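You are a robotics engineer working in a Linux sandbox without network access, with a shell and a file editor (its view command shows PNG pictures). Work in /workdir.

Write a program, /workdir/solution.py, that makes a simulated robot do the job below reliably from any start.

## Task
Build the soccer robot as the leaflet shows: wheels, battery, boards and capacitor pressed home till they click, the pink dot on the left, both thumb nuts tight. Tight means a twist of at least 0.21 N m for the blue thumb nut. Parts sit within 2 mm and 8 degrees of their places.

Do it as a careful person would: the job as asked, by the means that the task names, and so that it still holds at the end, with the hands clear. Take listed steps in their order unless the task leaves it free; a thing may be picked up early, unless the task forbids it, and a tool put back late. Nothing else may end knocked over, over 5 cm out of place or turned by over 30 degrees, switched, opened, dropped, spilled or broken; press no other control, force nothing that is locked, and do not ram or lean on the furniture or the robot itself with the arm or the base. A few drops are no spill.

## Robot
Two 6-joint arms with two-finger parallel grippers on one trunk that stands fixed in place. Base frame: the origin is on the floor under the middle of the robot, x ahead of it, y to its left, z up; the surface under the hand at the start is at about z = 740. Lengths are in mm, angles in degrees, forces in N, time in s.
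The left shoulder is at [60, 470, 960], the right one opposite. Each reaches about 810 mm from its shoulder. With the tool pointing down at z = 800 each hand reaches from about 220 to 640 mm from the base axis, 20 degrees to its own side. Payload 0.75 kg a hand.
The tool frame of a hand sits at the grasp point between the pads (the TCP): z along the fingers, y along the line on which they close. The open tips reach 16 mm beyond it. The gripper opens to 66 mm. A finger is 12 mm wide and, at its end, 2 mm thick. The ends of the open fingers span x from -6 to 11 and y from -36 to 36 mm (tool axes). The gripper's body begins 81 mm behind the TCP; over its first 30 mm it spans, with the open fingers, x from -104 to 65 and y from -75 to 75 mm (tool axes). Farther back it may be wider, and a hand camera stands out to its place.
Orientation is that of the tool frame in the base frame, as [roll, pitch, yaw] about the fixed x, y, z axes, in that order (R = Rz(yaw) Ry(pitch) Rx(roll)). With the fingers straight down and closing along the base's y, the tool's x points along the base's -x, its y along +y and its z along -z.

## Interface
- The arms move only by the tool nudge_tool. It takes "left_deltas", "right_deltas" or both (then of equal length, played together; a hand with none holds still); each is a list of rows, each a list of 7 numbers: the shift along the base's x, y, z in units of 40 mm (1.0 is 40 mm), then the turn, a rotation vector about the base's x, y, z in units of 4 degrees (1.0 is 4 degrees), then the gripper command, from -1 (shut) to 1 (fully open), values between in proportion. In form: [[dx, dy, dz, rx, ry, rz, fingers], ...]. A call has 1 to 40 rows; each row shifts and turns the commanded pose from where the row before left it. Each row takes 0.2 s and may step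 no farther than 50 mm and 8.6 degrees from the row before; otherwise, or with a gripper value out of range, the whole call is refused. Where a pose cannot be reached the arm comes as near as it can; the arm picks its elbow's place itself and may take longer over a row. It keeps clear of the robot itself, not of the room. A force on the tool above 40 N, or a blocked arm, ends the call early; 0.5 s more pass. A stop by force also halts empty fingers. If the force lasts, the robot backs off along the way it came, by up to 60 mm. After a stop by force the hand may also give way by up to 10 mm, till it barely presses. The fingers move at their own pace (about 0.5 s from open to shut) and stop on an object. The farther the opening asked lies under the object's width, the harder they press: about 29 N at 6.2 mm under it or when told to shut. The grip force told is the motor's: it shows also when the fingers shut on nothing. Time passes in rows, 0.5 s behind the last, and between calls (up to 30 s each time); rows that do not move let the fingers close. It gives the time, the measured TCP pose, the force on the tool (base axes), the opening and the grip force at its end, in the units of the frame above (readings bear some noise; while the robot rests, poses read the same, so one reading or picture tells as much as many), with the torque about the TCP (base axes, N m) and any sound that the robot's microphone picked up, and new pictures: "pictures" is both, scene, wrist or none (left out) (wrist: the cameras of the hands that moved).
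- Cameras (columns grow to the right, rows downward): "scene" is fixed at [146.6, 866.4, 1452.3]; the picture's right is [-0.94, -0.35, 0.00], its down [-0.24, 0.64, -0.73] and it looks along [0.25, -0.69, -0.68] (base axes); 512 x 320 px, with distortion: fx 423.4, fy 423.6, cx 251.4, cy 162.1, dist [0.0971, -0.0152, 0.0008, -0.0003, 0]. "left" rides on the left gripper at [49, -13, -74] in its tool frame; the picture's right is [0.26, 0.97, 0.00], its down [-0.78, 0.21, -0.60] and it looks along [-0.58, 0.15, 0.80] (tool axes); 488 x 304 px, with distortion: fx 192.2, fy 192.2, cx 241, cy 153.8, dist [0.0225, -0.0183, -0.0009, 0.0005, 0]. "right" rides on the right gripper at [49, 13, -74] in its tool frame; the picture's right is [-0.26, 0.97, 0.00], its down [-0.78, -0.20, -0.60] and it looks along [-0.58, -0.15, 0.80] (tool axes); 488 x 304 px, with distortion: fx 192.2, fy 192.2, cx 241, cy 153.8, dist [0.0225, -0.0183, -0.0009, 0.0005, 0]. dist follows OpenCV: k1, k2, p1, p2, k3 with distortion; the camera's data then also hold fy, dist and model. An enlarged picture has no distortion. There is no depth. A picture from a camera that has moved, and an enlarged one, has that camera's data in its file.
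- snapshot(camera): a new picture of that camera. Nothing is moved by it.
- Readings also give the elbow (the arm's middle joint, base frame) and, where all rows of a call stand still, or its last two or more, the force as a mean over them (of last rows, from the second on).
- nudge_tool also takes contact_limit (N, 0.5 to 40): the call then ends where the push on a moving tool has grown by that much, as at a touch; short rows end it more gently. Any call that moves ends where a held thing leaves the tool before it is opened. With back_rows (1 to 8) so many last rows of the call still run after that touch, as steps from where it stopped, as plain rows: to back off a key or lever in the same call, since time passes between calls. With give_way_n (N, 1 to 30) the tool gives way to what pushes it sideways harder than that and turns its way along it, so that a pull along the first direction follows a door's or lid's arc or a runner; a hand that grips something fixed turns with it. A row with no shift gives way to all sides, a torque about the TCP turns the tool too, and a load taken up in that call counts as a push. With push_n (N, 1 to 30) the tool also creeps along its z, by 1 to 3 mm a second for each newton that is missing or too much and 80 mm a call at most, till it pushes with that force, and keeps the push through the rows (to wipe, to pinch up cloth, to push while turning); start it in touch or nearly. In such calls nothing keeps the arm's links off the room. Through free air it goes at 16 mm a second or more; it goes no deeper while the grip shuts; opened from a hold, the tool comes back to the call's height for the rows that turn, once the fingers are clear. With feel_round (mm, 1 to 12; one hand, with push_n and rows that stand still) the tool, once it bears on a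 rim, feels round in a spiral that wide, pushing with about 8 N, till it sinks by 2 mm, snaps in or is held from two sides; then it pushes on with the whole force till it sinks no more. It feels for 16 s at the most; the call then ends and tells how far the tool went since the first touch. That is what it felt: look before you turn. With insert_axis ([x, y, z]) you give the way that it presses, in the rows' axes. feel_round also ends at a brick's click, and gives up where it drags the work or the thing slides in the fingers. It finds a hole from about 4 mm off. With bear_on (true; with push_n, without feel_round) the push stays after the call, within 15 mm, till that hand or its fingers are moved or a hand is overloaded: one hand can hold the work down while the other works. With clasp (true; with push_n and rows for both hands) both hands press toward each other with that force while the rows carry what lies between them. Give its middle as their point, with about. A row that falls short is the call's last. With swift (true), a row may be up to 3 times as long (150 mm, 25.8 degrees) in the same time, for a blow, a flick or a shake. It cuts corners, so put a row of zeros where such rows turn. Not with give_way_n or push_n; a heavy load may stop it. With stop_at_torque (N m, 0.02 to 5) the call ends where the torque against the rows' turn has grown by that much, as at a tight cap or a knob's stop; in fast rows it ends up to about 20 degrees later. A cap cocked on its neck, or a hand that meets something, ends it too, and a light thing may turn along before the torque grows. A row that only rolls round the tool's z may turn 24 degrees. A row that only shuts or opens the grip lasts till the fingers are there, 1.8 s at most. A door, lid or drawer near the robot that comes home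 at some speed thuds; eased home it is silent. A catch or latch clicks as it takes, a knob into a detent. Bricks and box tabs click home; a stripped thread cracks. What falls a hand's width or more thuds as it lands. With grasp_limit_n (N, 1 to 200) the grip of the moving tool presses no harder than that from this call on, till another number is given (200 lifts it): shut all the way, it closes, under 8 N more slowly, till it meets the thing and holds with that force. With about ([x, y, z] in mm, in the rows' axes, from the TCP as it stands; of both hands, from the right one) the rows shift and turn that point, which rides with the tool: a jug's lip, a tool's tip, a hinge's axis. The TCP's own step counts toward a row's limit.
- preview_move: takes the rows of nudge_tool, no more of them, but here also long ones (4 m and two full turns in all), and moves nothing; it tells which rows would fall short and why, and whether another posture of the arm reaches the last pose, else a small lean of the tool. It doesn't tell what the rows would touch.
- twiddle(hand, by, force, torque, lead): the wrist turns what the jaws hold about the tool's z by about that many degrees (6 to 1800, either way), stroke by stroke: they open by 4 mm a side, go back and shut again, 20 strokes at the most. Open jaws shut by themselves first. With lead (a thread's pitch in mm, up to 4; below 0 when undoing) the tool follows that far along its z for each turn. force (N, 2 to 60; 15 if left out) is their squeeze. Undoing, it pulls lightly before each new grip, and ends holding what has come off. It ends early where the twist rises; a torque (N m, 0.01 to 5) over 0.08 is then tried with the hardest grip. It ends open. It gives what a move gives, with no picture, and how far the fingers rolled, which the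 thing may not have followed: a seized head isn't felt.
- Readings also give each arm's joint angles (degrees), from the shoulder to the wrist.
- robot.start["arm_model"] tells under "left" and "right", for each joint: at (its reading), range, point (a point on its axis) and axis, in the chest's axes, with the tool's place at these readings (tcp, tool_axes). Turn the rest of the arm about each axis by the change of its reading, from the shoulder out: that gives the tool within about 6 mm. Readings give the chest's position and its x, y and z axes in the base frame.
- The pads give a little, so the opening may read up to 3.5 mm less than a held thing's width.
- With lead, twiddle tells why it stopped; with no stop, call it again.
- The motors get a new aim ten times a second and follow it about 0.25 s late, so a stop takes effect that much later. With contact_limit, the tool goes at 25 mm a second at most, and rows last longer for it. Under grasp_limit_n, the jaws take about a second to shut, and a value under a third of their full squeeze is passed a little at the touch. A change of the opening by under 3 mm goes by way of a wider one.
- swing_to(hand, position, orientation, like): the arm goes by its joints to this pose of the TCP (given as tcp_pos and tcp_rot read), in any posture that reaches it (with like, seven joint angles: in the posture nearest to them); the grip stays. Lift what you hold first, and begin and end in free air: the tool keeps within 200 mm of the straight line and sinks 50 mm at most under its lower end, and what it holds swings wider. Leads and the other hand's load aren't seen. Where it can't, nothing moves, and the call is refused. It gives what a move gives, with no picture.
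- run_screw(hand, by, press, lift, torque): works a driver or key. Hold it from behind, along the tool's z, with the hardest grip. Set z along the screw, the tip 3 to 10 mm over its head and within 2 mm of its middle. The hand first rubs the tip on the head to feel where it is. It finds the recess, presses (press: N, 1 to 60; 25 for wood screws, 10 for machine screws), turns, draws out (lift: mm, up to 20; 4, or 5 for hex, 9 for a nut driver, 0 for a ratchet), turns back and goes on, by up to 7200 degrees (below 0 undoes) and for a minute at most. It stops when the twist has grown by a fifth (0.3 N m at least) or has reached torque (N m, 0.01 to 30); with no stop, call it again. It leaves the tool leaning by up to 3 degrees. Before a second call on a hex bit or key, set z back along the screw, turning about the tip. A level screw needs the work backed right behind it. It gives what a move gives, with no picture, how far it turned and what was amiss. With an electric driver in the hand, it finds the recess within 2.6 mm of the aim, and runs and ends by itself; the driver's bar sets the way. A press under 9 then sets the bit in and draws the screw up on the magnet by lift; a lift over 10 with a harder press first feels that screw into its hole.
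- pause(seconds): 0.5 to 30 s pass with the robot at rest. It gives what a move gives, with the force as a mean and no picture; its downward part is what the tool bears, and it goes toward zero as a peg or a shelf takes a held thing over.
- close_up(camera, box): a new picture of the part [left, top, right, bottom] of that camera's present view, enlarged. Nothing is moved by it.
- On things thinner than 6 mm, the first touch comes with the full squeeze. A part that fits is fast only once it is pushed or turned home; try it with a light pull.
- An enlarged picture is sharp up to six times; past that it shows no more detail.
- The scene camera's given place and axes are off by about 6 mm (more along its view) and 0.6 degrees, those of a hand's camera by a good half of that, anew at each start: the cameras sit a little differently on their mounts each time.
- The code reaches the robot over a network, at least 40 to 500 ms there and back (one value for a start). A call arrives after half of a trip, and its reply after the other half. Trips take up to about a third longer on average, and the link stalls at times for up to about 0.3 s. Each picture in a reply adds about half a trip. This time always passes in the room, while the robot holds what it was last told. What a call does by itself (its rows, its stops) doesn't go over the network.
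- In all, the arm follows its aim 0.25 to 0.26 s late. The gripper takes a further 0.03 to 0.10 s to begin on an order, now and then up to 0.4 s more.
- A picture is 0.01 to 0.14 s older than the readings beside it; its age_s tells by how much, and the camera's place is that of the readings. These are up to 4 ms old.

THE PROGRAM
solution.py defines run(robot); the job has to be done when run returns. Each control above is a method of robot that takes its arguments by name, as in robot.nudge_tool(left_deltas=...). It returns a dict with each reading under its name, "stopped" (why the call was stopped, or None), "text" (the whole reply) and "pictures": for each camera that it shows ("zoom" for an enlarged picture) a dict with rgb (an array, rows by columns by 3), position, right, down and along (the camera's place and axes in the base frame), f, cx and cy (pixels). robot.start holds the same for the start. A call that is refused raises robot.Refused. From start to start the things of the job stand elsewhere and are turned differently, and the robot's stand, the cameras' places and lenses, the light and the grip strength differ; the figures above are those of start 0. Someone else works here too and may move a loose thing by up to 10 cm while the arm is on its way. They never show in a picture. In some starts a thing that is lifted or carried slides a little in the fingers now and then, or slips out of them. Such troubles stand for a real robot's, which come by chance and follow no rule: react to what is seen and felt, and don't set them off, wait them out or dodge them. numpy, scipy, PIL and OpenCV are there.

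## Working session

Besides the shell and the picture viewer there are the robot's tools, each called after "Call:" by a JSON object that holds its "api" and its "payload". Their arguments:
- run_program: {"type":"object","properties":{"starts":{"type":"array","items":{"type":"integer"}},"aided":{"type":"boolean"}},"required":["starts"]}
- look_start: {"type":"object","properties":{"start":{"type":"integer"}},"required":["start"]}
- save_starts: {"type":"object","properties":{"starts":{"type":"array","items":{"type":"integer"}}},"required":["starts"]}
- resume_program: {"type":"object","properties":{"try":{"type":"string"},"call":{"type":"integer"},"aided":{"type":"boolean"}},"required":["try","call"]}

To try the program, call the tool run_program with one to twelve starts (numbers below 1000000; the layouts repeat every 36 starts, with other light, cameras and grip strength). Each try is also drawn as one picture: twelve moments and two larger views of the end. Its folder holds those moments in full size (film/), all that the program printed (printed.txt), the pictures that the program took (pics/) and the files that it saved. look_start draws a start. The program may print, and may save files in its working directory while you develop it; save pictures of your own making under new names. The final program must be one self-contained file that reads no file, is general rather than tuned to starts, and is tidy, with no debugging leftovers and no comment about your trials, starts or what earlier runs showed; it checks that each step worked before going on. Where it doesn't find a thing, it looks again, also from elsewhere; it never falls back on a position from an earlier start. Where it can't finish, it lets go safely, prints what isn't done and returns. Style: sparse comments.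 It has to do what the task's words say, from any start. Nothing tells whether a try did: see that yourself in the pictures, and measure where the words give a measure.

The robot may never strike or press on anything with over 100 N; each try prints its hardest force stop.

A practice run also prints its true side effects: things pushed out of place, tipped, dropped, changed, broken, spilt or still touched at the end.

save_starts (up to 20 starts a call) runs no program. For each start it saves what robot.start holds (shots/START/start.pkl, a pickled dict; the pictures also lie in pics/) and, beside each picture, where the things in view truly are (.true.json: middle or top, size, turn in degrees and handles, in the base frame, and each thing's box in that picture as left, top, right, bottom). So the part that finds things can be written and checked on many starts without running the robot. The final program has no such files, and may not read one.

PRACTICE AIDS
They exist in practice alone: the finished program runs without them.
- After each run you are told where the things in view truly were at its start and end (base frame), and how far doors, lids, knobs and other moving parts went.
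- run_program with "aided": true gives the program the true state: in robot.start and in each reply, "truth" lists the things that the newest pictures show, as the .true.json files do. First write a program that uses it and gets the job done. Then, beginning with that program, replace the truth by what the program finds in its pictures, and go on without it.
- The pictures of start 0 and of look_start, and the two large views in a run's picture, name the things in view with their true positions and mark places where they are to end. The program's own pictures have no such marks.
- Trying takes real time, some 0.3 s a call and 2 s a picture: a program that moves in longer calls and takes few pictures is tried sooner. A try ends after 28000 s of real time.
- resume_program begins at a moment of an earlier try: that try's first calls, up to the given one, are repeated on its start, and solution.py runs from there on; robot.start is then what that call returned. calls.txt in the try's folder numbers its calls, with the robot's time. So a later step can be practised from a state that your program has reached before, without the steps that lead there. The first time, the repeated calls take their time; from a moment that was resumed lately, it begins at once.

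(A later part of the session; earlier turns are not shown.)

```bash
cd /workdir/dev; sed -n 1,360p job.py
```

```text
# ---------------------------------------------------------------- the work

# Places (x, y, z), yaw and tilt of the left hand from which its camera takes in the table; the last four are spares.
OVERVIEWS = ((330, 530, 1070, -90, 0), (330, 460, 1070, -120, -20), (555, 390, 1070, -120, -20), (555, 530, 1070, -90, -10),
             (465, 180, 1020, 30, -20), (330, 180, 1070, -30, -10), (375, 250, 1070, -90, -20),
             (510, 250, 1070, 60, 12), (240, 180, 1070, 0, 12), (300, 330, 1000, -30, 0), (450, 400, 1000, 0, 0))
CLICKS = ('wheel', 'battery', 'capacitor', 'blue', 'red')
LANDMARKS = ('motor', 'deck', 'solenoid', 'battery', 'bar')
# Pressing on these before they are home would tip the chassis; they are let sink into their cradles.
CRADLED = ('solenoid', 'motor')


class Lost(Trouble):
    """The part is not in the hand, or not where it was."""


class Missing(Trouble):
    """Trying again cannot help."""


class Shifted(Trouble):
    """The chassis is not where it was."""


def overview_pose(side, spot):
    x, y, z, yaw, tilt = spot
    k = 1 if side == 'left' else -1
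    return pose((x, k * y, z), turn(Z * k * yaw) @ turn(-Y * tilt) @ DOWN)


def box_round(thing, T=None, margin=0.):
    shape = thing.kind.shape
    corners = np.array(np.meshgrid(*np.c_[shape.lo - margin, shape.hi + margin])).reshape(3, -1).T
    return apply(thing.T if T is None else T, corners)


class Job:
    def __init__(self, robot):
        self.robot, self.world = robot, World()
        self.arms = {side: Arm(robot, side) for side in SIDES}

    # ---- moving

    def route(self, arm, goal):
        """Joint readings that lead to the goal clear of everything, lifted as far as that takes."""
        world, side, other = self.world, arm.side, self.arms[OTHER[arm.side]]
        points = thin(np.vstack(world.around(SHOULDER[side], 1100, arm.held)), 7)
        tall = thin(points[points[:, 2] > TABLE + 60], 20)
        bodies = [(gripper(side, opened(max(arm.width, 33 * arm.grip + 33), 1)), EYE)]
        if arm.held:
            bodies.append((arm.held.kind.bounds, inv(arm.hold.grip)))

        def room(q):
            T = fk(side, q + arm.offsets)
            near = points[np.abs(points - T[:3, 3]).max(1) < 270]
            gaps = [min(clearance(shape, T @ H, near), apply(T @ H, shape.tips)[:, 2].min() - TABLE) for shape, H in bodies]
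            return min(*gaps, limb_gap(side, q, tall), arms_gap(side, q + arm.offsets, other.side, other.q + other.offsets) / 3)

        ends = np.array([arm.q, goal])
        apart = np.abs(np.diff(ends, axis=0)[0]) @ (8, 8, 5, 3, 3, 1.2)
        s = (1 - np.cos(np.linspace(0, np.pi, int(apart / 45) + 4)))[:, None] / 2
        floor = np.minimum(10, np.minimum(room(arm.q) - 1 + s * apart / 12, room(goal) - 1 + (1 - s) * apart / 12))[:, 0]
        best = -np.inf, None
        for lift, draw in ((0, 0), (30, 0), (70, 0), (120, 30), (180, 80), (120, 150), (250, 150)):
            path = ends[0] + s * (ends[1] - ends[0])
            if lift:
                u = np.linspace(0, 1, len(s))
                for k in range(1, len(s) - 1):
                    path[k, :3] = raised(side, path[k], *np.multiply((lift, draw), min(1, 3.5 * u[k], 3.5 - 3.5 * u[k])))
            gap = min(room(q) - f for q, f in zip(path[1:-1], floor[1:-1]))
            best = max(best, (gap, path), key=lambda b: b[0])
            if gap >= 0:
                break
        trace('route', side, best[0], lift, len(s))
        if best[0] < -6:
            raise Trouble('no free way for the %s arm' % side)
        return best[1][1:]

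    def travel(self, arm, G):
        q = arm.aim(G)
        if np.isnan(q).any():
            raise Trouble('a pose is out of reach')
        if arm.adrift:
            arm.anchor()
        arm.follow(self.route(arm, q))
        self.check(arm)

    def check(self, arm):
        stopped, thing = arm.reply['stopped'], arm.held
        if thing and (arm.width < max(arm.hold.width - 9, 0.4 * arm.hold.width - 1.5) or 'left the tool' in str(stopped) and arm.width < arm.hold.width - 1):
            self.drop(arm)
        if stopped:
            raise Trouble('the %s arm was stopped: %s' % (arm.side, stopped))

    def drop(self, arm):
        thing, arm.held = arm.held, None
        self.world.lose(thing, arm.T[:3, 3])
        raise Lost('the %s slipped out' % thing.kind.name)

    def rest(self, arm):
        k = 1 if arm.side == 'left' else -1
        if k * arm.T[1, 3] < 420 or arm.T[2, 3] < 930:
            self.travel(arm, pose((380, 470 * k, 980), DOWN))

    # ---- seeing

    def scenery(self, view, *without):
        things = [(t.kind.shape, t.T) for t in self.world.things if t not in without and t is not self.world.carried]
        for arm in self.arms.values():
            things.append((fingers_shape(round(arm.width, 1)), view.tool if arm is view.arm else arm.T))
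            if arm.held and arm.held not in without:
                things.append((arm.held.kind.shape, arm.T @ inv(arm.hold.grip)))
        eye, ahead = view.T[:3, 3], view.rays(view.size / 2)
        cone = np.arctan(np.linalg.norm(view.size) / 2 / view.f)
        return [(shape, T) for shape, T in things for to in [apply(T, shape.mid) - eye]
                if np.arccos(unit(to) @ ahead) < cone + np.arcsin(min(1, shape.radius / np.linalg.norm(to)))]

    def find(self, view, thing, slack, hunt, T=None, fix=EYE):
        """Pose and share of edges found of a part that is looked for at T, with the rest of the scene moved by fix."""
        T = thing.T if T is None else T
        others = [(shape, U if U is view.tool else fix @ U) for shape, U in self.scenery(view, thing)]
        found, share, cov = locate(view, thing.kind.shape, T, others, slack, hunt, spins=(0, 7.5, -7.5) if thing.kind.name == 'wheel' else (0,))
        trace('find', view, [(thing.kind.shape, found)], others, share, found, T, cov)
        return found, share

    def sight(self, view, fix=EYE, *without):
        """The correction that lays the assembly as it is known on the assembly in this picture; None if none does."""
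        chassis = self.world.chassis
        riders = [t for t in self.world.things if t.fitted and t.kind.name in LANDMARKS and t not in without]
        others = [(shape, U if U is view.tool else fix @ U) for shape, U in self.scenery(view, chassis, *riders)]
        T, share, cov = locate(view, chassis.kind.shape, fix @ chassis.T, others, (2, 2, 2, .6, .6, .8), 9,
                               [(t.kind.shape, inv(chassis.T) @ t.T) for t in riders])
        trace('sight', view, [(t.kind.shape, T @ inv(chassis.T) @ t.T) for t in (chassis, *riders)], others, share, T, chassis.T, cov)
        return T @ inv(chassis.T) if share > 0.5 else None

    def feel(self, arm, view, fix=EYE, loose=1.):
        """Measure how the part sits in the hand."""
        slack, best = spread(np.multiply((1.5, .4, 1.5, 1, 2.5, 1), loose), view.tool), (None, 0.45)
        for swung in (0, 10, -10, 22, -22, 38, -38):
            T = nudged(view.tool @ inv(arm.hold.grip), np.r_[0, 0, 0, swung * view.tool[:3, 1]], apply(view.tool, (PAD, 0, TIP - 4)))
            found, share = self.find(view, arm.held, slack, 8, T, fix)
            if share > best[1] + 0.08 * (swung != 0):
                best = found, share
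            if best[1] > 0.6:
                break
        if best[0] is not None:
            arm.hold = arm.hold._replace(grip=inv(best[0]) @ view.tool)
        elif arm.width < 1:
            self.drop(arm)

    def viewpoints(self, point, tilts, distance):
        """Arm, tool pose and direction of view for the easy poses from which a free hand sees this point."""
        points = thin(np.vstack(self.world.around(point, 500)), 8)
        for arm in (a for a in self.arms.values() if not a.held):
            for yaw, tilt, roll in np.array(np.meshgrid(range(-120, 121, 20), tilts, (0, 60, -60))).reshape(3, -1).T:
                G = self.view_pose(arm, point, yaw, tilt, roll, distance)
                q, eye = ik(arm.side, G), (G @ arm.camera)[:3, 3]
                if strain(q) < 4 and G[2, 3] > TABLE + 60 and clearance(gripper(arm.side, 66), G, points) > 11 and limb_gap(arm.side, q, points) > 15:
                    way, along = unit(point - eye), (point - points) @ unit(point - eye)
                    blocked = ((np.linalg.norm(np.cross(points - point, way), axis=1) < 14) & (along > 35)).sum()
                    yield strain(q) / 3 + abs(roll) / 90 + min(blocked, 12) / 3, arm, G, way

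    def glances(self, point, radius, tilts, distance, count):
        """Close pictures of a place from directions as different as can be had."""
        options, ways = list(self.viewpoints(point, tilts, distance)), []
        while options and len(ways) < count:
            _, arm, G, way = min(options, key=lambda o: o[0] + 6 * max([o[3] @ w for w in ways], default=0))
            options = [o for o in options if o[3] @ way < 0.94]
            try:
                self.rest(self.arms[OTHER[arm.side]])
                arm.grip = 1.
                self.travel(arm, G)
            except Lost:
                raise
            except Trouble:
                continue
            ways.append(way)
            arm.send([arm.cmd])
            yield arm.look(point + radius * np.vstack([np.eye(3), -np.eye(3)]))

    def study(self, thing):
        """Take a closer look at a part whose pose is in doubt."""
        world, name = self.world, thing.kind.name
        views = list(self.glances(thing.centre, thing.kind.shape.radius + 14, (30, 45, 60), 230, 4 if name == 'capacitor' else 3))
        others = [t for t in world.things if t is not thing]
        found = [t for t in detect(views, others, name, 1, thing.centre[2] > TABLE + 42) if np.linalg.norm(t.centre - thing.centre) < 30]
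        trace('note', 'studied', name, len(views), *[(round(t.surety, 2), misfit(t.kind, thing.T, t.T)) for t in found])
        if not found and len(views) > 1:
            world.lose(thing, thing.centre)
            raise Lost('the %s is not where it was' % name)
        if found:
            thing.T, thing.slack = found[0].T, found[0].slack
        if name == 'capacitor':
            thing.T, thing.slack = keyed(views, others, thing.T), (*thing.slack[:5], 1 if thing.T[2, 2] > 0.9 else 4)
        thing.studied = True

    def search(self, name):
        """Look for missing parts of a kind, first round where one was last known."""
        world, views = self.world, []
        near = np.r_[world.last_seen.get(name, world.chassis.centre)[:2], TABLE]

        def remoteness(option):
            p = apply(inv(overview_pose(*option) @ self.arms[option[0]].camera), near)
            return np.linalg.norm(p) + 500 * np.linalg.norm(np.maximum(np.abs(p[:2] / max(p[2], 1) - (0, -0.5)) - (0.9, 0.15), 0))
        for side, spot in sorted(((side, spot) for side in SIDES for spot in OVERVIEWS), key=remoteness):
            views.append(self.overview(side, spot))
            found = detect(views[-8:], world.things, name, world.missing(name), True) if len(views) > 1 else []
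            found = [t for t in found if t.surety > 0.7 - 0.025 * len(views)]
            if found:
                trace('note', 'refound', name, len(views), *[(t.centre, round(t.surety, 2), t.T[2, :3]) for t in found])
                world.things += found
                return

    def relocate(self):
        """Find the chassis anew, with all that is on it."""
        world, chassis = self.world, self.world.chassis
        built = [t for t in world.things if t.fitted]
        for arm in self.arms.values():
            self.rest(arm)
        for view in self.glances(chassis.centre, 125, (20, 35), 290, 3):
            riders = [(t.kind.shape, inv(chassis.T) @ t.T) for t in built if t.kind.name in LANDMARKS]
            T, share, _ = locate(view, chassis.kind.shape, chassis.T, self.scenery(view, *built), (8, 8, 4, 3, 3, 4), 35, riders, (0, 8, -8, 16, -16))
            trace('note', 'relocated', share, misfit(chassis.kind, chassis.T, T))
            if share > 0.6:
                move = T @ inv(chassis.T)
                for t in built:
                    t.T = move @ t.T
                return

    # ---- taking

    def take(self, thing, hold):
        arm, kind = self.arms[hold.side], thing.kind
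        self.rest(self.arms[OTHER[hold.side]])
        G = hold.part @ hold.grip
        arm.grip = 1.
        thing.failed.append(hold)
        self.travel(arm, back(G, STANDOFF))
        for distance, slack in ((22, thing.slack), (0, np.multiply(thing.slack, (.4, .4, .6, .7, .7, .4)))):
            T, share = self.find(arm.look(box_round(thing, margin=3 * slack[0])), thing, slack, 3 * slack[0])
            if share < 0.45:
                self.world.lose(thing, thing.centre)
                raise Lost('the %s is not where it was' % kind.name)
            G, thing.T = nudged(G, misfit(kind, thing.T, T), thing.centre), T
            arm.grip = opened(hold.width) / 33 - 1
            arm.line(back(G, distance), pace=10)
            self.check(arm)
        arm.settle(G, 1.8, tries=2)
        arm.fingers(0)
        trace('note', 'gripped', kind.name, arm.width, hold.width, arm.miss(G))
        if abs(arm.width - hold.width + 1.5) > 4.5:
            thing.studied, thing.surety = False, 0
            raise Trouble('the %s is not in the grip' % kind.name)
        arm.held = self.world.carried = thing
        arm.hold = hold._replace(grip=inv(thing.T) @ G @ pose(apply(inv(G), arm.T[:3, 3]) * (1, 0, 1)))
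        (way, stroke), thing.exit = thing.exit, (Z, 37)
        thing.failed.pop()
        arm.line(pose(way * (stroke + 8)) @ arm.T, pace=10, free=False)
        self.check(arm)
        self.feel(arm, arm.look(box_round(thing, arm.T @ inv(arm.hold.grip), 6)))

    def hand_over(self, giver, taker_hold):
        thing, taker = giver.held, self.arms[taker_hold.side]
        cost, T = meeting(self.world, thing.kind, giver.hold, taker_hold, True)
        thing.failed.append(taker_hold)
        if T is None:
            raise Trouble('the hands cannot meet')
        self.travel(giver, T @ giver.hold.grip)
        taker.grip = 1.
        self.travel(taker, back(T @ taker_hold.grip, STANDOFF))
        view = giver.look(box_round(thing, T, 10))
        view.on_table = False
        self.feel(giver, view)
        T = giver.T @ inv(giver.hold.grip)
        for distance, slack in ((22, (3, 3, 3, 1.2, 1.2, 1.2)), (0, (1.2, 1.2, 1.2, 1, 1, 1))):
            view = taker.look(box_round(thing, T, 20))
            view.on_table = False
            hand = fingers_shape(round(giver.width, 1))
            others = [(s, U) for s, U in self.scenery(view, thing) if s is not hand or U is view.tool]
            found, share, cov = locate(view, thing.kind.shape, T, others, slack, 12, [(hand, giver.hold.grip)], good=0.6)
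            trace('meet', view, [(thing.kind.shape, found), (hand, found @ giver.hold.grip)], others, share, found, T, cov)
            if share > 0.4:
                T = found
            taker.grip = opened(taker_hold.width) / 33 - 1
            taker.line(back(T @ taker_hold.grip, distance), pace=10)
            self.check(taker)
        taker.settle(T @ taker_hold.grip, 1.5, tries=2)
        taker.fingers(0)
        trace('note', 'taken', taker.width, taker_hold.width, taker.miss(T @ taker_hold.grip))
        if abs(taker.width - taker_hold.width + 1.5) > 4.5:
            raise Trouble('the %s did not change hands' % thing.kind.name)
        giver.fingers(opened(giver.hold.width, 9))
        taker.held, taker.hold, giver.held = thing, thing.failed.pop(), None
        giver.line(back(giver.T, STANDOFF), pace=10)
        self.rest(giver)
        view = taker.look(box_round(thing, taker.T @ inv(taker_hold.grip), 6))
        view.on_table = False
        self.feel(taker, view, loose=1.5)

    # ---- putting

    def watch(self, arm, point):
        """Bring the free hand's camera to where it sees this point from the side."""
        other = self.arms[OTHER[arm.side]]
        options = []
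        for yaw, tilt, distance in np.array(np.meshgrid((0, 20, -20, 40, -40), (35, 45, 55, 65), (240, 290, 340))).reshape(3, -1).T:
            G = self.view_pose(arm, point, yaw, tilt, 0, distance)
            q = ik(arm.side, G)
            if np.isfinite(strain(q)):
                gap = arms_gap(arm.side, q, other.side, other.q + other.offsets)
                gap = min(gap + 20, 5 * clearance(gripper(arm.side, 66), G, np.vstack(self.world.around(G[:3, 3], 300))))
                options.append((strain(q) + distance / 50 + abs(tilt - 45) / 10 + max(55 - gap, 0) / 3, G))
        self.travel(arm, min(options, key=lambda o: o[0])[1])

    def aim_at(self, arm, seat, way, fix, watcher):
        """Look at the part and its seat. Gives the tool's pose at the seat, the part's leading point and the new fix."""
        thing, mid = arm.held, arm.held.kind.shape.mid
        T = arm.T @ inv(arm.hold.grip)
        view = watcher.look(np.vstack([box_round(thing, T, 5), box_round(thing, seat, 35)]))
        fix = self.sight(view, fix)
        if fix is None:
            raise Shifted('the chassis is not where it was')
        if watcher is arm:
            self.feel(arm, view, fix)
            seen, seat = arm.T @ inv(arm.hold.grip), fix @ seat
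        else:
            seen, share = self.find(view, thing, (3, 3, 3, 1, 1, 1), 10, fix @ T, fix)
            seen = inv(fix) @ seen if share > 0.4 else T
        G = nudged(arm.T, misfit(thing.kind, seen, seat), apply(seen, mid))
        return G, apply(inv(arm.hold.grip), mid) - thing.kind.lead * way @ arm.T[:3, :3], fix

    def approach(self, arm, seat, goal, fix, watcher):
        """Bring the part just before its seat, in one direction, so that the joints' friction does not turn round."""
        way, aside = goal.way, np.zeros(3)
        for attempt in range(3):
            for height in (11, 5, 1.5):
                if height > 2:
                    G, lead, fix = self.aim_at(arm, seat, way, fix, watcher)
                arm.creep(pose(way * (goal.stroke + height) + aside) @ G, lead, way)
                self.check(arm)
                off = arm.miss(G, lead)[:3]
                left, off = -off @ way, off - way * (off @ way)
                aside = np.clip(aside + 0.35 * off * (height < 10), -1.5, 1.5)
                trace('note', 'near', left - goal.stroke, off, arm.miss(G, lead)[3:], arm.force)
                if left < goal.stroke + 2.5 and height < 10:
                    break
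            if np.linalg.norm(off) < 1.4 + 0.4 * attempt:
                break
            arm.line(pose(way * (goal.stroke + 18)) @ G, pace=8)
        return G, lead, aside, fix

    def slide(self, arm, G, lead, aside, goal, until):
        """Lead the part toward its seat till it meets resistance. Gives the way that is left."""
        way, calm, stalls = goal.way, arm.force @ goal.way, 0
        left = -arm.miss(G, lead)[:3] @ way
        while left > until and stalls < 2:
            step = 3.5 if left > goal.stroke - 7 or left < 10 or stalls else min(9, left - 6)
            arm.creep(pose(way * max(left - step, until - 1.5) + aside) @ G, lead, way, free=False)
```

```bash
cd /workdir/dev; sed -n 360,700p job.py; cat t7.py trace.py
```

```text
            arm.creep(pose(way * max(left - step, until - 1.5) + aside) @ G, lead, way, free=False)
            was, left = left, -arm.miss(G, lead)[:3] @ way
            trace('note', 'down', left, arm.miss(pose(way * left) @ G, lead), arm.force, arm.heard)
            self.check(arm)
            pressed = way[2] > 0.9 and arm.force @ way > max(calm, 2) + 2.5
            stalls = stalls + 1 + pressed if was - left < min(0.3 * step, 0.5 * (was - until)) or pressed else 0
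        return left

    def release(self, arm):
        arm.relax()
        arm.fingers(opened(arm.hold.width, 5))
        arm.held = self.world.carried = None
        arm.line(back(arm.T, 30), pace=8, free=False)
        arm.grip = 1.
        arm.line(pose(Z * 15) @ back(arm.T, 20))

    def insert(self, arm, seat, goal, watcher):
        """Try to bring the held part home. Tells whether it is far enough in to be let go."""
        name, way, fix = arm.held.kind.name, goal.way, EYE
        inside = goal.stroke - {'motor': 2, 'solenoid': 2, 'deck': 14, 'spacer': 14, 'bar': 12}.get(name, 4)
        arm.heard = ''
        G, lead, aside, fix = self.approach(arm, seat, goal, fix, watcher)
        for attempt in range(3):
            left = self.slide(arm, G, lead, aside, goal, 0 if name in CLICKS else 2)
            if 'snap' in arm.heard:
                return True
            if left < goal.stroke - 12 or name in CRADLED:
                return left < inside
            for sought in range(2):
                G, lead, fix = self.aim_at(arm, seat, way, fix, watcher)
                left = -arm.miss(G, lead)[:3] @ way
                trace('note', 'left', left, arm.miss(pose(way * left) @ G, lead), arm.force, arm.heard)
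                if left < inside or sought:
                    break
                arm.seek(-way, 4)
                self.check(arm)
            if 'snap' in arm.heard or left < inside or left > goal.stroke - 3:
                break
        if name not in CLICKS or left >= inside:
            return left < inside or 'snap' in arm.heard
        for force in (6, 9, 12, 15, 18, 21, 24):
            if 'snap' in arm.heard:
                return True
            arm.push(G, -way * force, lead)
            trace('note', 'push', force, arm.miss(G, lead), arm.force, arm.heard, arm.reply['stopped'])
            self.check(arm)
        arm.relax()
        return 'snap' in arm.heard or -arm.miss(self.aim_at(arm, seat, way, fix, watcher)[0], lead)[:3] @ way < 0.7

    def put(self, arm, goal):
        thing, way = arm.held, goal.way
        name = thing.kind.name
        place = min((Station(self.world, arm.side, thing, goal, arm.hold, askew).best(0) for askew in (False, True)), key=lambda h: h.cost)
        thing.failed.append(arm.hold)
        if not np.isfinite(place.cost):
            raise Trouble('the %s cannot be put on its place with this grip' % name)
        self.rest(self.arms[OTHER[arm.side]])
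        self.travel(arm, pose(way * (goal.stroke + 32)) @ place.part @ arm.hold.grip)
        if not goal.final:
            self.feel(arm, arm.look(box_round(thing, arm.T @ inv(arm.hold.grip), 8)))
            G = place.part @ arm.hold.grip
            arm.line(pose(way * goal.stroke) @ G, pace=8)
            self.slide(arm, G, np.zeros(3), np.zeros(3), goal, -3)
            thing.T, thing.slack, thing.failed = place.part, (4, 4, 1.5, .5, .5, 5), []
            return self.release(arm)
        above = pose(way * (goal.stroke + 20)) @ place.part
        arm.line(above @ arm.hold.grip, pace=8)
        watcher = self.arms[OTHER[arm.side]] if name == 'deck' else arm
        if watcher is not arm:
            self.watch(watcher, self.world.chassis.centre + 10 * Z)
        arm.way_out = way, apply(above, thing.kind.shape.mid)
        for twist in (0, 4, -4, 8, -8) if name == 'capacitor' else (0, 0, 0):
            if self.insert(arm, place.part @ spin(Z, twist), goal, watcher):
                break
            self.withdraw(arm)
        else:
            raise Trouble('the %s does not go in' % name)
        snapped, arm.way_out = 'snap' in arm.heard, None
        thing.T, thing.fitted = goal.T, True
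        self.release(arm)
        self.verify(thing, goal, watcher, snapped)

    def withdraw(self, arm):
        """Draw the held part straight back out of its seat."""
        way, clear = arm.way_out
        if arm.adrift:
            arm.relax()
        gap = (clear - apply(arm.T @ inv(arm.hold.grip), arm.held.kind.shape.mid)) @ way
        arm.line(pose(way * max(gap, 2)) @ arm.T, pace=6, free=False)
        self.check(arm)
        if arm.adrift:
            arm.anchor()

    def offset(self, view, thing):
        """Where this picture shows a fitted part and the share of its edges found; None if it does not tell."""
        fix = self.sight(view, EYE, thing)
        if fix is not None:
            T, share = self.find(view, thing, (2, 2, 3, 3, 3, 3), 10, fix @ thing.T, fix)
            trace('note', 'after', '%.2f' % share, misfit(thing.kind, thing.T, inv(fix) @ T))
            return inv(fix) @ T, share

    def verify(self, thing, goal, watcher, snapped):
        """Make sure that the part has stayed in its place; if not, count it as loose again."""
        name, seen = thing.kind.name, []
        for view in itertools.chain([watcher.look(box_round(thing, margin=35))], self.glances(thing.centre, thing.kind.shape.radius + 45, (35, 55), 240, 2)):
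            T, share = self.offset(view, thing) or (None, 0)
            if share > 0.5:
                off = misfit(thing.kind, thing.T, T)
                if np.linalg.norm(off[:3] * (1, 1, 0.3 if name == 'nut' else 1)) < 1.6 + snapped and np.linalg.norm(off[3:]) < 5 + 3 * snapped:
                    thing.T = T if name == 'nut' else thing.T
                    return
                seen.append((share, T))
        if snapped and len(seen) < 2:
            return
        thing.fitted = False
        if not seen:
            self.world.lose(thing, thing.centre)
            raise Lost('the %s is not in its place' % name)
        thing.T, thing.slack, thing.exit = max(seen, key=lambda s: s[0])[1], (2, 2, 2, 2, 2, 2), (goal.way, goal.stroke + 12)
        raise Trouble('the %s does not sit in its place' % name)

    # ---- getting on

    def recover(self, trouble):
        """Bring the hands back into free air after a step has failed."""
        trace('note', 'TROUBLE', trouble)
        for arm in sorted(self.arms.values(), key=lambda a: a.held is not None):
            try:
                if arm.held and arm.way_out:
                    self.withdraw(arm)
                elif not arm.held and (arm.grip < 1 or arm.reply['stopped']):
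                    arm.relax()
                    arm.fingers(opened(max(arm.width, 33 * arm.grip + 25), 8), grasp_limit_n=200)
                    arm.line(back(arm.T, 35), pace=8, free=False)
                    arm.grip = 1.
                    arm.line(pose(Z * 20) @ back(arm.T, 10), free=False)
            except Trouble:
                arm.anchor()
            arm.way_out = None
        if isinstance(trouble, Shifted):
            self.relocate()

    def next_way(self, name):
        world = self.world
        arm = next((a for a in self.arms.values() if a.held), None)
        if arm:
            way = choose(world, [arm.held], world.goals(arm.held.kind.name), arm.hold)
            return way if way.thing else set_down(world, arm.held, arm.hold)
        if not world.loose(name):
            self.search(name)
        if not world.loose(name):
            raise Missing('the %s is nowhere to be seen' % name)
        for thing in world.loose(name):
            if not thing.studied and (name in SOCKETS or thing.surety < 0.62):
                self.study(thing)
        way = choose(world, world.loose(name), world.goals(name))
        if way.thing:
            return way
        wanted = np.array([t.centre for t in world.loose(name)] + [g.T[:3, 3] for g in world.goals(name)])
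        for thing in sorted((t for t in world.things if not t.fitted), key=lambda t: np.linalg.norm(wanted - t.centre, axis=1).min())[:4]:
            way = aside(world, thing)
            if way.thing:
                return way
        raise Missing('there is no way to fit the %s' % name)

    def carry_out(self, way):
        trace('note', 'WAY', way.thing.kind.name, way.hold.side, way.cost, way.goal and way.goal.final, way.taker and way.taker.side, way.hold.grip[:3, 2:].T.ravel())
        arm = self.arms[way.hold.side]
        if not arm.held:
            self.take(way.thing, way.hold)
            if way.goal and not way.goal.final:
                self.put(arm, way.goal)
        elif way.taker:
            self.hand_over(arm, way.taker)
        else:
            self.put(arm, way.goal)

    def persist(self, step, done, tries):
        """Repeat a step, recovering from what goes wrong in it, till it is done."""
        trouble = Trouble('it takes too many tries')
        for _ in range(tries):
            try:
                if done():
                    return
                step()
            except Missing:
                raise
            except (Trouble, self.robot.Refused) as error:
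                trouble = error
                try:
                    self.recover(error)
                except (Trouble, self.robot.Refused):
                    continue
        if not done():
            raise trouble

    def fit_one(self, name):
        wanted = len(self.world.goals(name)) - 1
        before = [t for t in self.world.things if t.fitted]
        self.persist(lambda: self.carry_out(self.next_way(name)), lambda: len(self.world.goals(name)) <= wanted, 20)
        return next(t for t in self.world.things if t.fitted and t not in before)

    def make_room(self):
        """Set aside the parts that the growing robot would run into or hem in."""
        world, todo = self.world, hemmed_in(self.world)
        trace('note', 'HEMMED', *[(t.kind.name, t.centre) for t in todo])

        def step():
            arm = next((a for a in self.arms.values() if a.held), None)
            way = set_down(world, arm.held, arm.hold) if arm else aside(world, todo.pop())
            if way.thing:
                self.carry_out(way)
        self.persist(step, lambda: not todo and not world.carried, 4 + len(todo))

    # ---- tightening

    def tighten(self, nut):
        """Run the nut down its rod, stroke by stroke, till it resists."""
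        side, poses = turning_stroke(self.world, nut)
        arm, fix = self.arms[side], EYE
        rod = min((self.world.chassis.T @ pose((x, y, NUT_SEAT)) for x, y in RODS), key=lambda T: np.linalg.norm(T[:3, 3] - nut.centre))
        trace('note', 'stroke', side, len(poses), poses[0][:3, 2])
        self.rest(self.arms[OTHER[side]])
        arm.grip = opened(28, 10) / 33 - 1
        height = (nut.T[:3, 3] - rod[:3, 3]) @ Z
        self.travel(arm, pose(Z * 25) @ rod @ pose(Z * height) @ poses[0])
        arm.line(rod @ pose(Z * height) @ poses[0], pace=6)
        for stroke in range(30):
            view = arm.look(box_round(nut, margin=40))
            fix = self.sight(view, fix, nut)
            T, share = self.find(view, nut, (1, 1, 2, .3, .3, .1), 4, fix @ rod @ pose(Z * height), fix)
            seen = apply(inv(fix @ rod), T[:3, 3])
            height = seen[2]
            base = pose(T[:3, 3], rod[:3, :3])
            arm.settle(base @ poses[0], 1.5, tries=1)
            before = arm.miss(base @ poses[0])
            arm.fingers(0, grasp_limit_n=18)
            path = [arm.aim(base @ pose(-Z * 0.03 * k) @ G) for k, G in enumerate(poses)][1:]
            reply = arm.follow(path, free=False, stop_at_torque=0.3)
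            trace('note', 'turned', seen, before, arm.miss(base @ poses[-1]), arm.force, reply[side + '_ft_torque'], arm.width, nut_truth(self))
            if reply['stopped']:
                break
            arm.fingers(opened(28, 10))
            arm.follow([arm.aim(base @ pose(-Z * 0.6) @ G) for G in poses[-2::-1]])
        arm.fingers(opened(28, 10), grasp_limit_n=200)
        arm.line(pose(Z * 40) @ arm.T)
        view = arm.look(box_round(nut, margin=40))
        trace('note', 'end', nut_truth(self))

    # ---- getting to know the arms

    def view_pose(self, arm, point, yaw, tilt, roll, distance):
        """A tool pose that shows the point in the part of the picture that the fingers leave free."""
        out = point - SHOULDER[arm.side]
        R = turn(Z * (np.degrees(np.arctan2(out[1], out[0])) + yaw)) @ turn(-Y * tilt) @ DOWN @ turn(Z * roll)
        return pose(point - R @ apply(arm.camera, unit((0, -0.5, 1)) * distance), R)

    def overview(self, side, spot):
        arm = self.arms[side]
        self.rest(self.arms[OTHER[side]])
        arm.grip = 1.
        self.travel(arm, overview_pose(side, spot))
        arm.send([arm.cmd])
        if arm.mount is arm.nominal:
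            view = View(self.robot.close_up(camera=side, box=[120, 60, 360, 210])['pictures']['zoom'], arm.nominal)
            view.on_table = False
            T, share, cov = fit([view], fingers_shape(arm.width), EYE, slack=(5, 5, 5, .35, .35, .35), reach=8)
            trace('mount', view, [(fingers_shape(arm.width), T)], [], share, T, EYE, cov)
            if share > 0.6:
                arm.mount = inv(T) @ arm.nominal
        return arm.panorama()

    def gauge(self, view, sights, guess, rough):
        """Add this sight of the chassis to those by which the arms' errors are known."""
        chassis, arm = self.world.chassis, view.arm
        others = [(fingers_shape(round(view.width, 1)), arm.place(view).tool)]
        T, share, cov = chassis.T, 0, None
        for a in (0, 6, -6, 12, -12) if rough else (0,):
            start = nudged(chassis.T, np.r_[0, 0, 0, 0, 0, a], chassis.centre)
            T, share, cov = max((T, share, cov), fit([view], chassis.kind.shape, start, others, (20, 20, 20, 4, 4, 4), 8, 45), key=lambda f: f[1])
            if share > 0.7:
                break
        trace('calib', view, [(chassis.kind.shape, T)], others, share, T, chassis.T, spread((9,) * 6) if cov is None else cov)
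        if share > 0.55:
            sights.append((arm, view.q, inv(view.T) @ T, cov))
            chassis.T = calibrate(list(self.arms.values()), sights, chassis.T, guess)

    def calibrate(self, views, first):
        chassis, sights = self.world.chassis, []
        guess = chassis.T = pose((*chassis.T[:2, 3], TABLE + PLATE), turn(Z * rotvec(chassis.T)[2]))
        self.gauge(first, sights, guess, True)
        for arm in sorted(self.arms.values(), key=lambda a: a is not first.arm):
            self.rest(self.arms[OTHER[arm.side]])
            for wish in ((0, 20, 0), (30, 40, 0), (0, 55, 30), (-30, 40, 0), (0, 25, -100), (0, 30, 140)):
                poses = (self.view_pose(arm, chassis.centre, wish[0] * f, wish[1] + more, wish[2], 270) for more in (0, 10, 20, 30) for f in (1, 0.6))
                G = next((G for G in poses if strain(ik(arm.side, G)) < 6), None)
                if G is not None:
                    self.travel(arm, G)
                    arm.send([arm.cmd])
                    rough = sum(s[0] is arm for s in sights) < 2
                    self.gauge(arm.look(box_round(chassis, margin=25 if rough else 0)), sights, guess, rough)
            if sum(s[0] is arm for s in sights) < 2:
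                raise Trouble('the %s camera does not make out the chassis' % arm.side)
        for view in views:
            if view is not first and tinted(view.arm.place(view), box_round(chassis), 'finger').sum() < 3:
                self.gauge(view, sights, guess, False)
        for view in views:
            view.arm.place(view)

    def survey(self):
        """Look the table over, learn the arms' errors from the chassis and find the parts."""
        world, views = self.world, []
        for spots in (OVERVIEWS[:7], OVERVIEWS[7:]):
            views += [self.overview(side, spot) for side in SIDES for spot in spots]
            if world.chassis is None:
                first, T = spot_chassis(views)
                if first is None:
                    continue
                world.chassis = Thing(KINDS['chassis'], T)
                world.things, world.chassis.fitted = [world.chassis], True
                self.calibrate(views, first)
                world.meeting_point = np.array([50 + 0.6 * world.chassis.T[0, 3], 0, 950.])
            world.things = [world.chassis]
            for name, (count, *_) in MARKS.items():
                world.things += detect(views, world.things, name, count)
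            world.clutter, world.bare = carve(views, world.things)
            if not any(world.missing(name) for name in MARKS):
                break
        if world.chassis is None:
            raise Trouble('the chassis is nowhere to be seen')
        return views
def nut_truth(job):
    r = job.robot.snapshot(camera='scene')
    return [(t['centre'], t['yaw']) for t in r.get('truth', []) if 'nut' in t['name'] and t['centre'][2] > 800]
def run(robot):
    try:
        n = which(robot)
        if RESUME: job = restore(robot, RESUME)
        else:
            job = Job(Counting(robot)); views = job.survey(); save(job, 'survey'); keep(job, views); listing(job); job.make_room()
        steps = PLANS[n].split() if n in PLANS and not RESUME else [n for n in STEPS[:STEPS.index(LAST) + 1] for _ in job.world.goals(n)]
        for name in steps:
            thing = job.fit_one(name); save(job, name)
            if name == 'nut': job.tighten(thing)
    except Exception:
        traceback.print_exc(file=LOG); print(traceback.format_exc()[-100:])
    LOG.flush(); pickle.dump(ROWS, open('rows.pkl', 'wb'))
PLANS = {108: 'deck spacer spacer bar nut nut', 144: 'deck spacer spacer bar nut nut'}


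import pickle, time, traceback
np.set_printoptions(precision=1, suppress=True, linewidth=200)
LOG = open('log.txt', 'w'); PICS = []; CLOCK = [0., 0]; ROWS = []
def fmt(a):
    if isinstance(a, (float, np.floating)): return '%.1f' % a
    return str(a)
def overlay(view, things, others, text):
    im = (255 * (view.rgb[..., ::-1] / 255.) ** 0.7).astype(np.uint8)
    for i, (shape, T) in enumerate(things):
        e = Edges(view, shape, T, list(others) + things[:i] + things[i + 1:], gap=4, most=1500)
        if not len(e.P): continue
        _, uv, _, off, q = e.search(T, 2., 1.)
        for p, o, qq in zip(uv, off, q):
            x, y = p.round().astype(int); im[y, x] = (0, 255, 0) if qq > .25 and abs(o) < 1.3 else (0, 0, 255)
    cv2.putText(im, text, (3, 13), 0, 0.45, (0, 255, 255), 1)
    return im
def shape_name(shape):
    return next((k.name for k in KINDS.values() if k.shape is shape), None) or ('fingers', 2 * shape.hi[1] - 54)
def trace(tag, *a):
    if tag == 'reply':
        arm, r = a; CLOCK[0] = r['clock']
        ROWS.append((r['clock'], arm.side, getattr(arm, 'cmd', arm.q).copy(), arm.q.copy(), np.r_[r[arm.side + '_force'], r[arm.side + '_ft_torque']], arm.width))
        extra = [l for l in r.get('text', '').splitlines() if not l.startswith(('left_', 'right_', 'clock', 'chest')) and 'joints allow' not in l and 'stops so far' not in l]
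        if extra and r['clock'] > 0: print('%.0f   ~' % CLOCK[0], ' | '.join(extra)[:300], file=LOG)
    elif tag == 'seed': pass
    elif tag == 'note' or tag == 'route':
        if tag == 'note' or a[1] < 0: print('%.0f' % CLOCK[0], *[tag] * (tag == 'route'), *map(fmt, a), file=LOG)
    else:
        view, things, others, share, T, T0, cov = a; n = CLOCK[1] = CLOCK[1] + 1; mid = things[0][0].mid
        print('%.0f #%d' % (CLOCK[0], n), tag, '%.2f' % share, 'moved', apply(T, mid) - apply(T0, mid), rotvec(T[:3, :3] @ T0[:3, :3].T), 'sd', np.sqrt(np.diag(cov)).max().round(2), file=LOG)
        pickle.dump(dict(tag=tag, rgb=cv2.imencode('.jpg', view.rgb, [1, 97])[1], f=view.f, c=view.c, T=view.T, tool=getattr(view, 'tool', None), on_table=view.on_table, share=share, T0=T0,
                         things=[(shape_name(s), U) for s, U in things], others=[(shape_name(s), U) for s, U in others]), open('f%03d.pkl' % n, 'wb'))
    LOG.flush()
class Counting:
    def __init__(s, robot, n=0): s.robot, s.n = robot, n
    def __getattr__(s, name):
        f = getattr(s.robot, name)
        if name in ('start', 'Refused'): return f
        def call(**k):
            s.n += 1; return f(**k)
        return call
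def save(job, name):
    w = job.world; ix = lambda t: t and w.things.index(t)
    trace('note', 'SAVED', name, 'call', job.robot.n)
    pickle.dump(dict(n=job.robot.n, arms={s: {k: v for k, v in vars(a).items() if k not in ('robot', 'reply', 'held', 'hold')} for s, a in job.arms.items()},
                     things=[(t.kind.name, {k: v for k, v in vars(t).items() if k != 'kind'}) for t in w.things],
                     world={k: v for k, v in vars(w).items() if k not in ('things', 'chassis', 'carried')}), open('s%04d.pkl' % job.robot.n, 'wb'))
def restore(robot, path):
    d = pickle.load(open(path, 'rb')); job = Job.__new__(Job); job.robot = Counting(robot, d['n']); w = job.world = World(); job.arms = {}
    for s in SIDES:
        a = job.arms[s] = Arm.__new__(Arm); a.adrift = False; a.way_out = None; vars(a).update(d['arms'][s]); a.robot, a.reply, a.held, a.hold = job.robot, robot.start, None, None
    for name, v in d['things']:
        t = Thing(KINDS[name], None); vars(t).update(v); w.things.append(t)
        if name == 'chassis': w.chassis = t
    vars(w).update(d['world']); w.last_seen = d['world'].get('last_seen', {})
    return job
import glob
def which(robot):
    for f in glob.glob('/workdir/shots/*/start.pkl'):
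        if np.allclose(pickle.load(open(f, 'rb'))['pictures']['left']['f'], robot.start['pictures']['left']['f'], 0, 1e-6) and robot.start['left_tcp_pos'] == pickle.load(open(f, 'rb'))['left_tcp_pos']: return int(f.split('/')[-2])
def keep(job, views, name='views.pkl'):
    pickle.dump(dict(views=[dict(rgb=cv2.imencode('.jpg', v.rgb, [1, 97])[1], f=v.f, c=v.c, q=v.q, side=v.arm.side, width=v.width) for v in views], n=job.robot.n), open(name, 'wb'))
def listing(job):
    trace('note', 'THINGS', *['%s %d@%d,%d,%d' % (t.kind.name, 100 * t.surety, *t.centre) for t in job.world.things], 'clutter', len(job.world.clutter))
```

```bash
cd /workdir/dev; cat x.py sv.py d1.py tools.py ed.py show.py; ls ../runs | tail -30 | tr '\n' ' '
```

```text
exec(open('dev/sv.py').read())
def trace(*a): print(*a)
A, TA = closeups(4); B, TB = closeups(2); K = KINDS['capacitor']
for V, T in ((A, TA), (B, TB)):
    for name, ks in (('capacitor', (0,1,2)), ('blue', (3,4)), ('red', (5,6))):
        t0 = time.time(); th = [t for t in T if t.kind.name == name][0]; others = [t for t in T if t is not th]; v = [V[k] for k in ks]
        f = detect(v, others, name, 1); print(name, [(t.surety, t.centre, rotvec(t.T)) for t in f], time.time() - t0)
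        if name == 'capacitor': print(rotvec(keyed(v, others, f[0].T if f else th.T)), time.time() - t0)
exec(open('/workdir/dev/tools.py').read())
import os
def load(n, calibrated=True, run=None):
    run = run or os.environ.get('RUN') or sorted(glob.glob(f'/workdir/runs/*_start{n}/views.pkl'))[-1].split('/')[3][:3]
    d = pickle.load(open(f'/workdir/runs/{run}_start{n}/views.pkl', 'rb')); s = pickle.load(open(f'/workdir/runs/{run}_start{n}/s{d["n"]:04d}.pkl', 'rb'))
    A = {}
    for side in SIDES:
        a = A[side] = Arm.__new__(Arm); vars(a).update(s['arms'][side]); a.held = None
        if not calibrated: a.errors = 0 * a.errors; a.mount = a.nominal
    views = []
    for r in d['views']:
        im = cv2.imdecode(r['rgb'], 1)
        if run == '030': im = joined(joined(im[:304, :488], im[:304, 488:], 1), joined(im[304:, :488], im[304:, 488:], 1), 0).clip(0, 255).astype(np.uint8)
        v = View(dict(rgb=im, f=r['f'], cx=r['c'][0], cy=r['c'][1], right=X, down=Y, along=Z, position=0 * X))
        v.arm, v.q, v.width = A[r['side']], r['q'], r['width']; views.append(v.arm.place(v))
    return views, s['things'][0][1]['T']
def closeups(n, run='031'):
    d = pickle.load(open(f'/workdir/runs/{run}_start{n}/close.pkl', 'rb')); V, C = load(n, run=run); A = {v.arm.side: v.arm for v in V}; views = []
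    s = pickle.load(open(f'/workdir/runs/{run}_start{n}/s{d["n"]:04d}.pkl', 'rb'))
    for r in d['views']:
        v = View(dict(rgb=cv2.imdecode(r['rgb'], 1), f=r['f'], cx=r['c'][0], cy=r['c'][1], right=X, down=Y, along=Z, position=0 * X))
        v.arm, v.q, v.width = A[r['side']], r['q'], r['width']; views.append(v.arm.place(v))
    return views, [Thing(KINDS[k], t['T']) for k, t in s['things']]
exec(open('/workdir/dev/sv.py').read()); exec(open('/workdir/dev/truth.py').read())
import re, collections
def truth(n):
    seen = {}
    for f in glob.glob(f'/workdir/shots/{n}/pics/*.true.json'):
        for t in json.load(open(f))['things']: seen[t['name'], tuple(t['centre'])] = t
    return [t for t in map(from_truth, seen.values()) if t]
NS = collections.Counter()
def trace(tag, *a):
    if tag == 'seed':
        NS[a[0]] += 1
        if VERB: print('   ', *a)
VERB = 'v' in sys.argv
only = [a for a in sys.argv[1:] if a in MARKS]
for n in [int(a) for a in sys.argv[1:] if a.isdigit()]:
    V, C = load(n); things = [Thing(KINDS['chassis'], C)]; TR = truth(n); t00 = time.time()
    off = C[:3, 3] - np.round((C[:3, 3] - (450, 40, 774.5)) / 50) * 50 - (450, 40, 774.5)
    out = []
    for name, (count, *_) in MARKS.items():
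        t0 = time.time(); NS.clear(); new = detect(V, things, name, count); things += new
        s = '%s[%d/%.0fs]' % (name, NS[name], time.time() - t0) + ' MISSING' * (len(new) < count)
        for t in new:
            tr = min((u for u in TR if u.kind is t.kind), key=lambda u: np.linalg.norm(u.centre - t.centre), default=None)
            m = misfit(t.kind, tr.T, pose(-off) @ t.T) if tr and np.linalg.norm(tr.centre - t.centre) < 40 else None
            s += ' %d' % (100 * t.surety) + ('@%d,%d,%d' % tuple(t.centre) if m is None else '(%.0f,%.0f,%.0f°)' % (np.linalg.norm(m[:2]), m[2], np.linalg.norm(m[3:])))
        out.append(s)
    print(n, '%.0fs' % (time.time() - t00), ' '.join(out), flush=True)
    pickle.dump([(t.kind.name, t.T) for t in things], open(f'/workdir/v/det{n}.pkl', 'wb'))
import pickle, glob, sys, time, json
def trace(*a, **k): pass
for f in ('kin', 'vis', 'parts', 'arm', 'plan', 'find', 'job'):
    exec(compile(open(f'/workdir/dev/{f}.py').read(), f'/workdir/dev/{f}.py', 'exec'))
np.set_printoptions(precision=2, suppress=True, linewidth=200)

def overlay(view, things, k=2, others=(), text=''):
    im = cv2.resize(view.rgb[..., ::-1], None, fx=k, fy=k, interpolation=cv2.INTER_CUBIC)
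    im = (255 * (im / 255.) ** 0.7).astype(np.uint8)
    for i, (shape, T) in enumerate(things):
        e = Edges(view, shape, T, list(others) + things[:i] + things[i + 1:], gap=3, most=3000)
        if not len(e.P): continue
        _, uv, _, off, q = e.search(T, 2., 1.)
        for p, o, qq in zip(uv, off, q):
            x, y = ((p + .5) * k - .5).round().astype(int)
            im[y:y + 1 + (k > 1), x:x + 1 + (k > 1)] = (0, 255, 0) if qq > .25 and abs(o) < 1.3 else (0, 0, 255)
    cv2.putText(im, text, (3, 13), 0, 0.45, (0, 255, 255), 1)
    return im

def sheet(ims, cols, out='/workdir/v/m.png'):
    h = max(i.shape[0] for i in ims); w = max(i.shape[1] for i in ims)
    M = np.zeros(((len(ims) + cols - 1) // cols * h, cols * w, 3), np.uint8)
    for k, i in enumerate(ims): M[k // cols * h:k // cols * h + i.shape[0], k % cols * w:k % cols * w + i.shape[1]] = i
    cv2.imwrite(out, M)

def loadpic(path):
    d = json.load(open(path[:-4] + '.json')); d['rgb'] = cv2.imread(path)[..., ::-1].copy()
    return d

def bundle(build, P, free, items, iters=6, reach=4., prior=1.0, slack=(30, 30, 30, 10, 10, 10), verbose=True):
    """items: [view, T, others]; refines P[free] and each T."""
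    P0 = dict(P)
    for it in range(iters):
        r = max(2., reach / 1.4 ** it)
        shape = build(P)
        var = [build({**P, k: P[k] + 0.02}) for k in free]
        n = len(free); m = len(items)
        H = np.zeros((n + 6 * m,) * 2); g = np.zeros(n + 6 * m)
        H[:n, :n] += np.eye(n) / prior ** 2; g[:n] -= np.array([P[k] - P0[k] for k in free]) / prior ** 2
        tot = hit = 0
        for i, item in enumerate(items):
            view, T, others = item[:3]
            e = Edges(view, shape, T, others, gap=3, most=2000)
            W, uv, across, off, q = e.search(T, r, 1.)
            eye = apply(inv(T), view.T[:3, 3])
            Jp = np.array([((view.project(apply(T, s.outline(eye, 1, e.counts)[0][e.index])) - uv) * across).sum(1) / 0.02 for s in var]).reshape(n, -1).T
            Jp[np.abs(Jp) > 60] = 0
            J = np.c_[Jp, edge_rows(view, W, across, apply(T, shape.mid))]
            w = e.weight * q / (1 + (off / (0.5 * r)) ** 2) ** 2
            idx = np.r_[np.arange(n), n + 6 * i + np.arange(6)]
            H[np.ix_(idx, idx)] += J.T @ (J * w[:, None]); g[idx] += J.T @ (w * off)
            H[np.ix_(idx[n:], idx[n:])] += np.diag(1 / np.square(np.array(item[3] if len(item) > 3 else slack, float)))
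            tot += e.weight.sum(); hit += (e.weight * (q > .25) * (np.abs(off) < 1.3)).sum()
        d = np.linalg.solve(H, g) * 1.3
        for k, v in zip(free, d): P[k] = P[k] + v
        for i, item in enumerate(items): item[1] = nudged(item[1], d[n + 6 * i:n + 6 * i + 6], apply(item[1], shape.mid))
    if verbose: print('share %.3f' % (hit / tot), ' '.join(f'{k}={P[k]:.2f}' for k in free))
    return P

def arms0():
    class R: start = pickle.load(open('/workdir/shots/0/start.pkl', 'rb'))
    E, C = pickle.load(open('/workdir/v/arms0.pkl', 'rb')); A = {}
    for s in E: A[s] = Arm(R, s); A[s].errors, A[s].mount = E[s]
    return A, C
def calview(arm, pic, j5=0):
    v = View(pic); v.q = ik(arm.side, pose(arm.shift) @ v.read @ inv(arm.nominal)); return arm.place(v)
def sub(path, a, b):
    path = '/workdir/dev/' + path
    s = open(path).read(); assert s.count(a) == 1, (path, a, s.count(a)); open(path, 'w').write(s.replace(a, b))
def between(path, a, b, new):
    path = '/workdir/dev/' + path
    s = open(path).read(); i = s.index(a); j = s.index(b, i + len(a)) if b else len(s); open(path, 'w').write(s[:i] + new + s[j:])
# show.py RUN n n RUN2 n ... : overlays of fit records -> v/m.png
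exec(open('/workdir/dev/tools.py').read())
def shp(n): return KINDS[n].shape if isinstance(n, str) else fingers_shape(round(n[1], 1))
def rec(run, n):
    d = pickle.load(open(glob.glob(f'/workdir/runs/{run}*/f{int(n):03d}.pkl')[0] if '_' not in run else f'/workdir/runs/{run}/f{int(n):03d}.pkl', 'rb'))
    v = View(dict(rgb=cv2.imdecode(d['rgb'], 1), f=d['f'], cx=d['c'][0], cy=d['c'][1], right=X, down=Y, along=Z, position=0 * X), d['T'])
    v.tool, v.on_table = d['tool'], d['on_table']
    return v, [(shp(n), T) for n, T in d['things']], [(shp(n), T) for n, T in d['others']], d
if __name__ == '__main__':
    ims = []; k = 1; raw = False; run = sys.argv[1]
    for n in sys.argv[2:]:
        if n == 'x2': k = 2; continue
        if n == 'raw': raw = not raw; continue
        if '_' in n: run = n; continue
        v, things, others, d = rec(run, n)
        ims.append(overlay(v, [] if raw else things, k, others, '#%s %s %.2f' % (n, d['tag'], d['share'])))
    sheet(ims, min(len(ims), 3 if k == 1 else 2))
021_start0 022_start0 023_start0 024_start0 025_start0 027_start108 027_start144 027_start180 027_start216 027_start36 027_start72 028_start108 028_start144 028_start180 028_start216 028_start36 028_start72 029_start2 030_start1 030_start10 030_start2 030_start3 030_start4 030_start5 030_start6 030_start7 030_start8 030_start9 031_start2 031_start4 
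```

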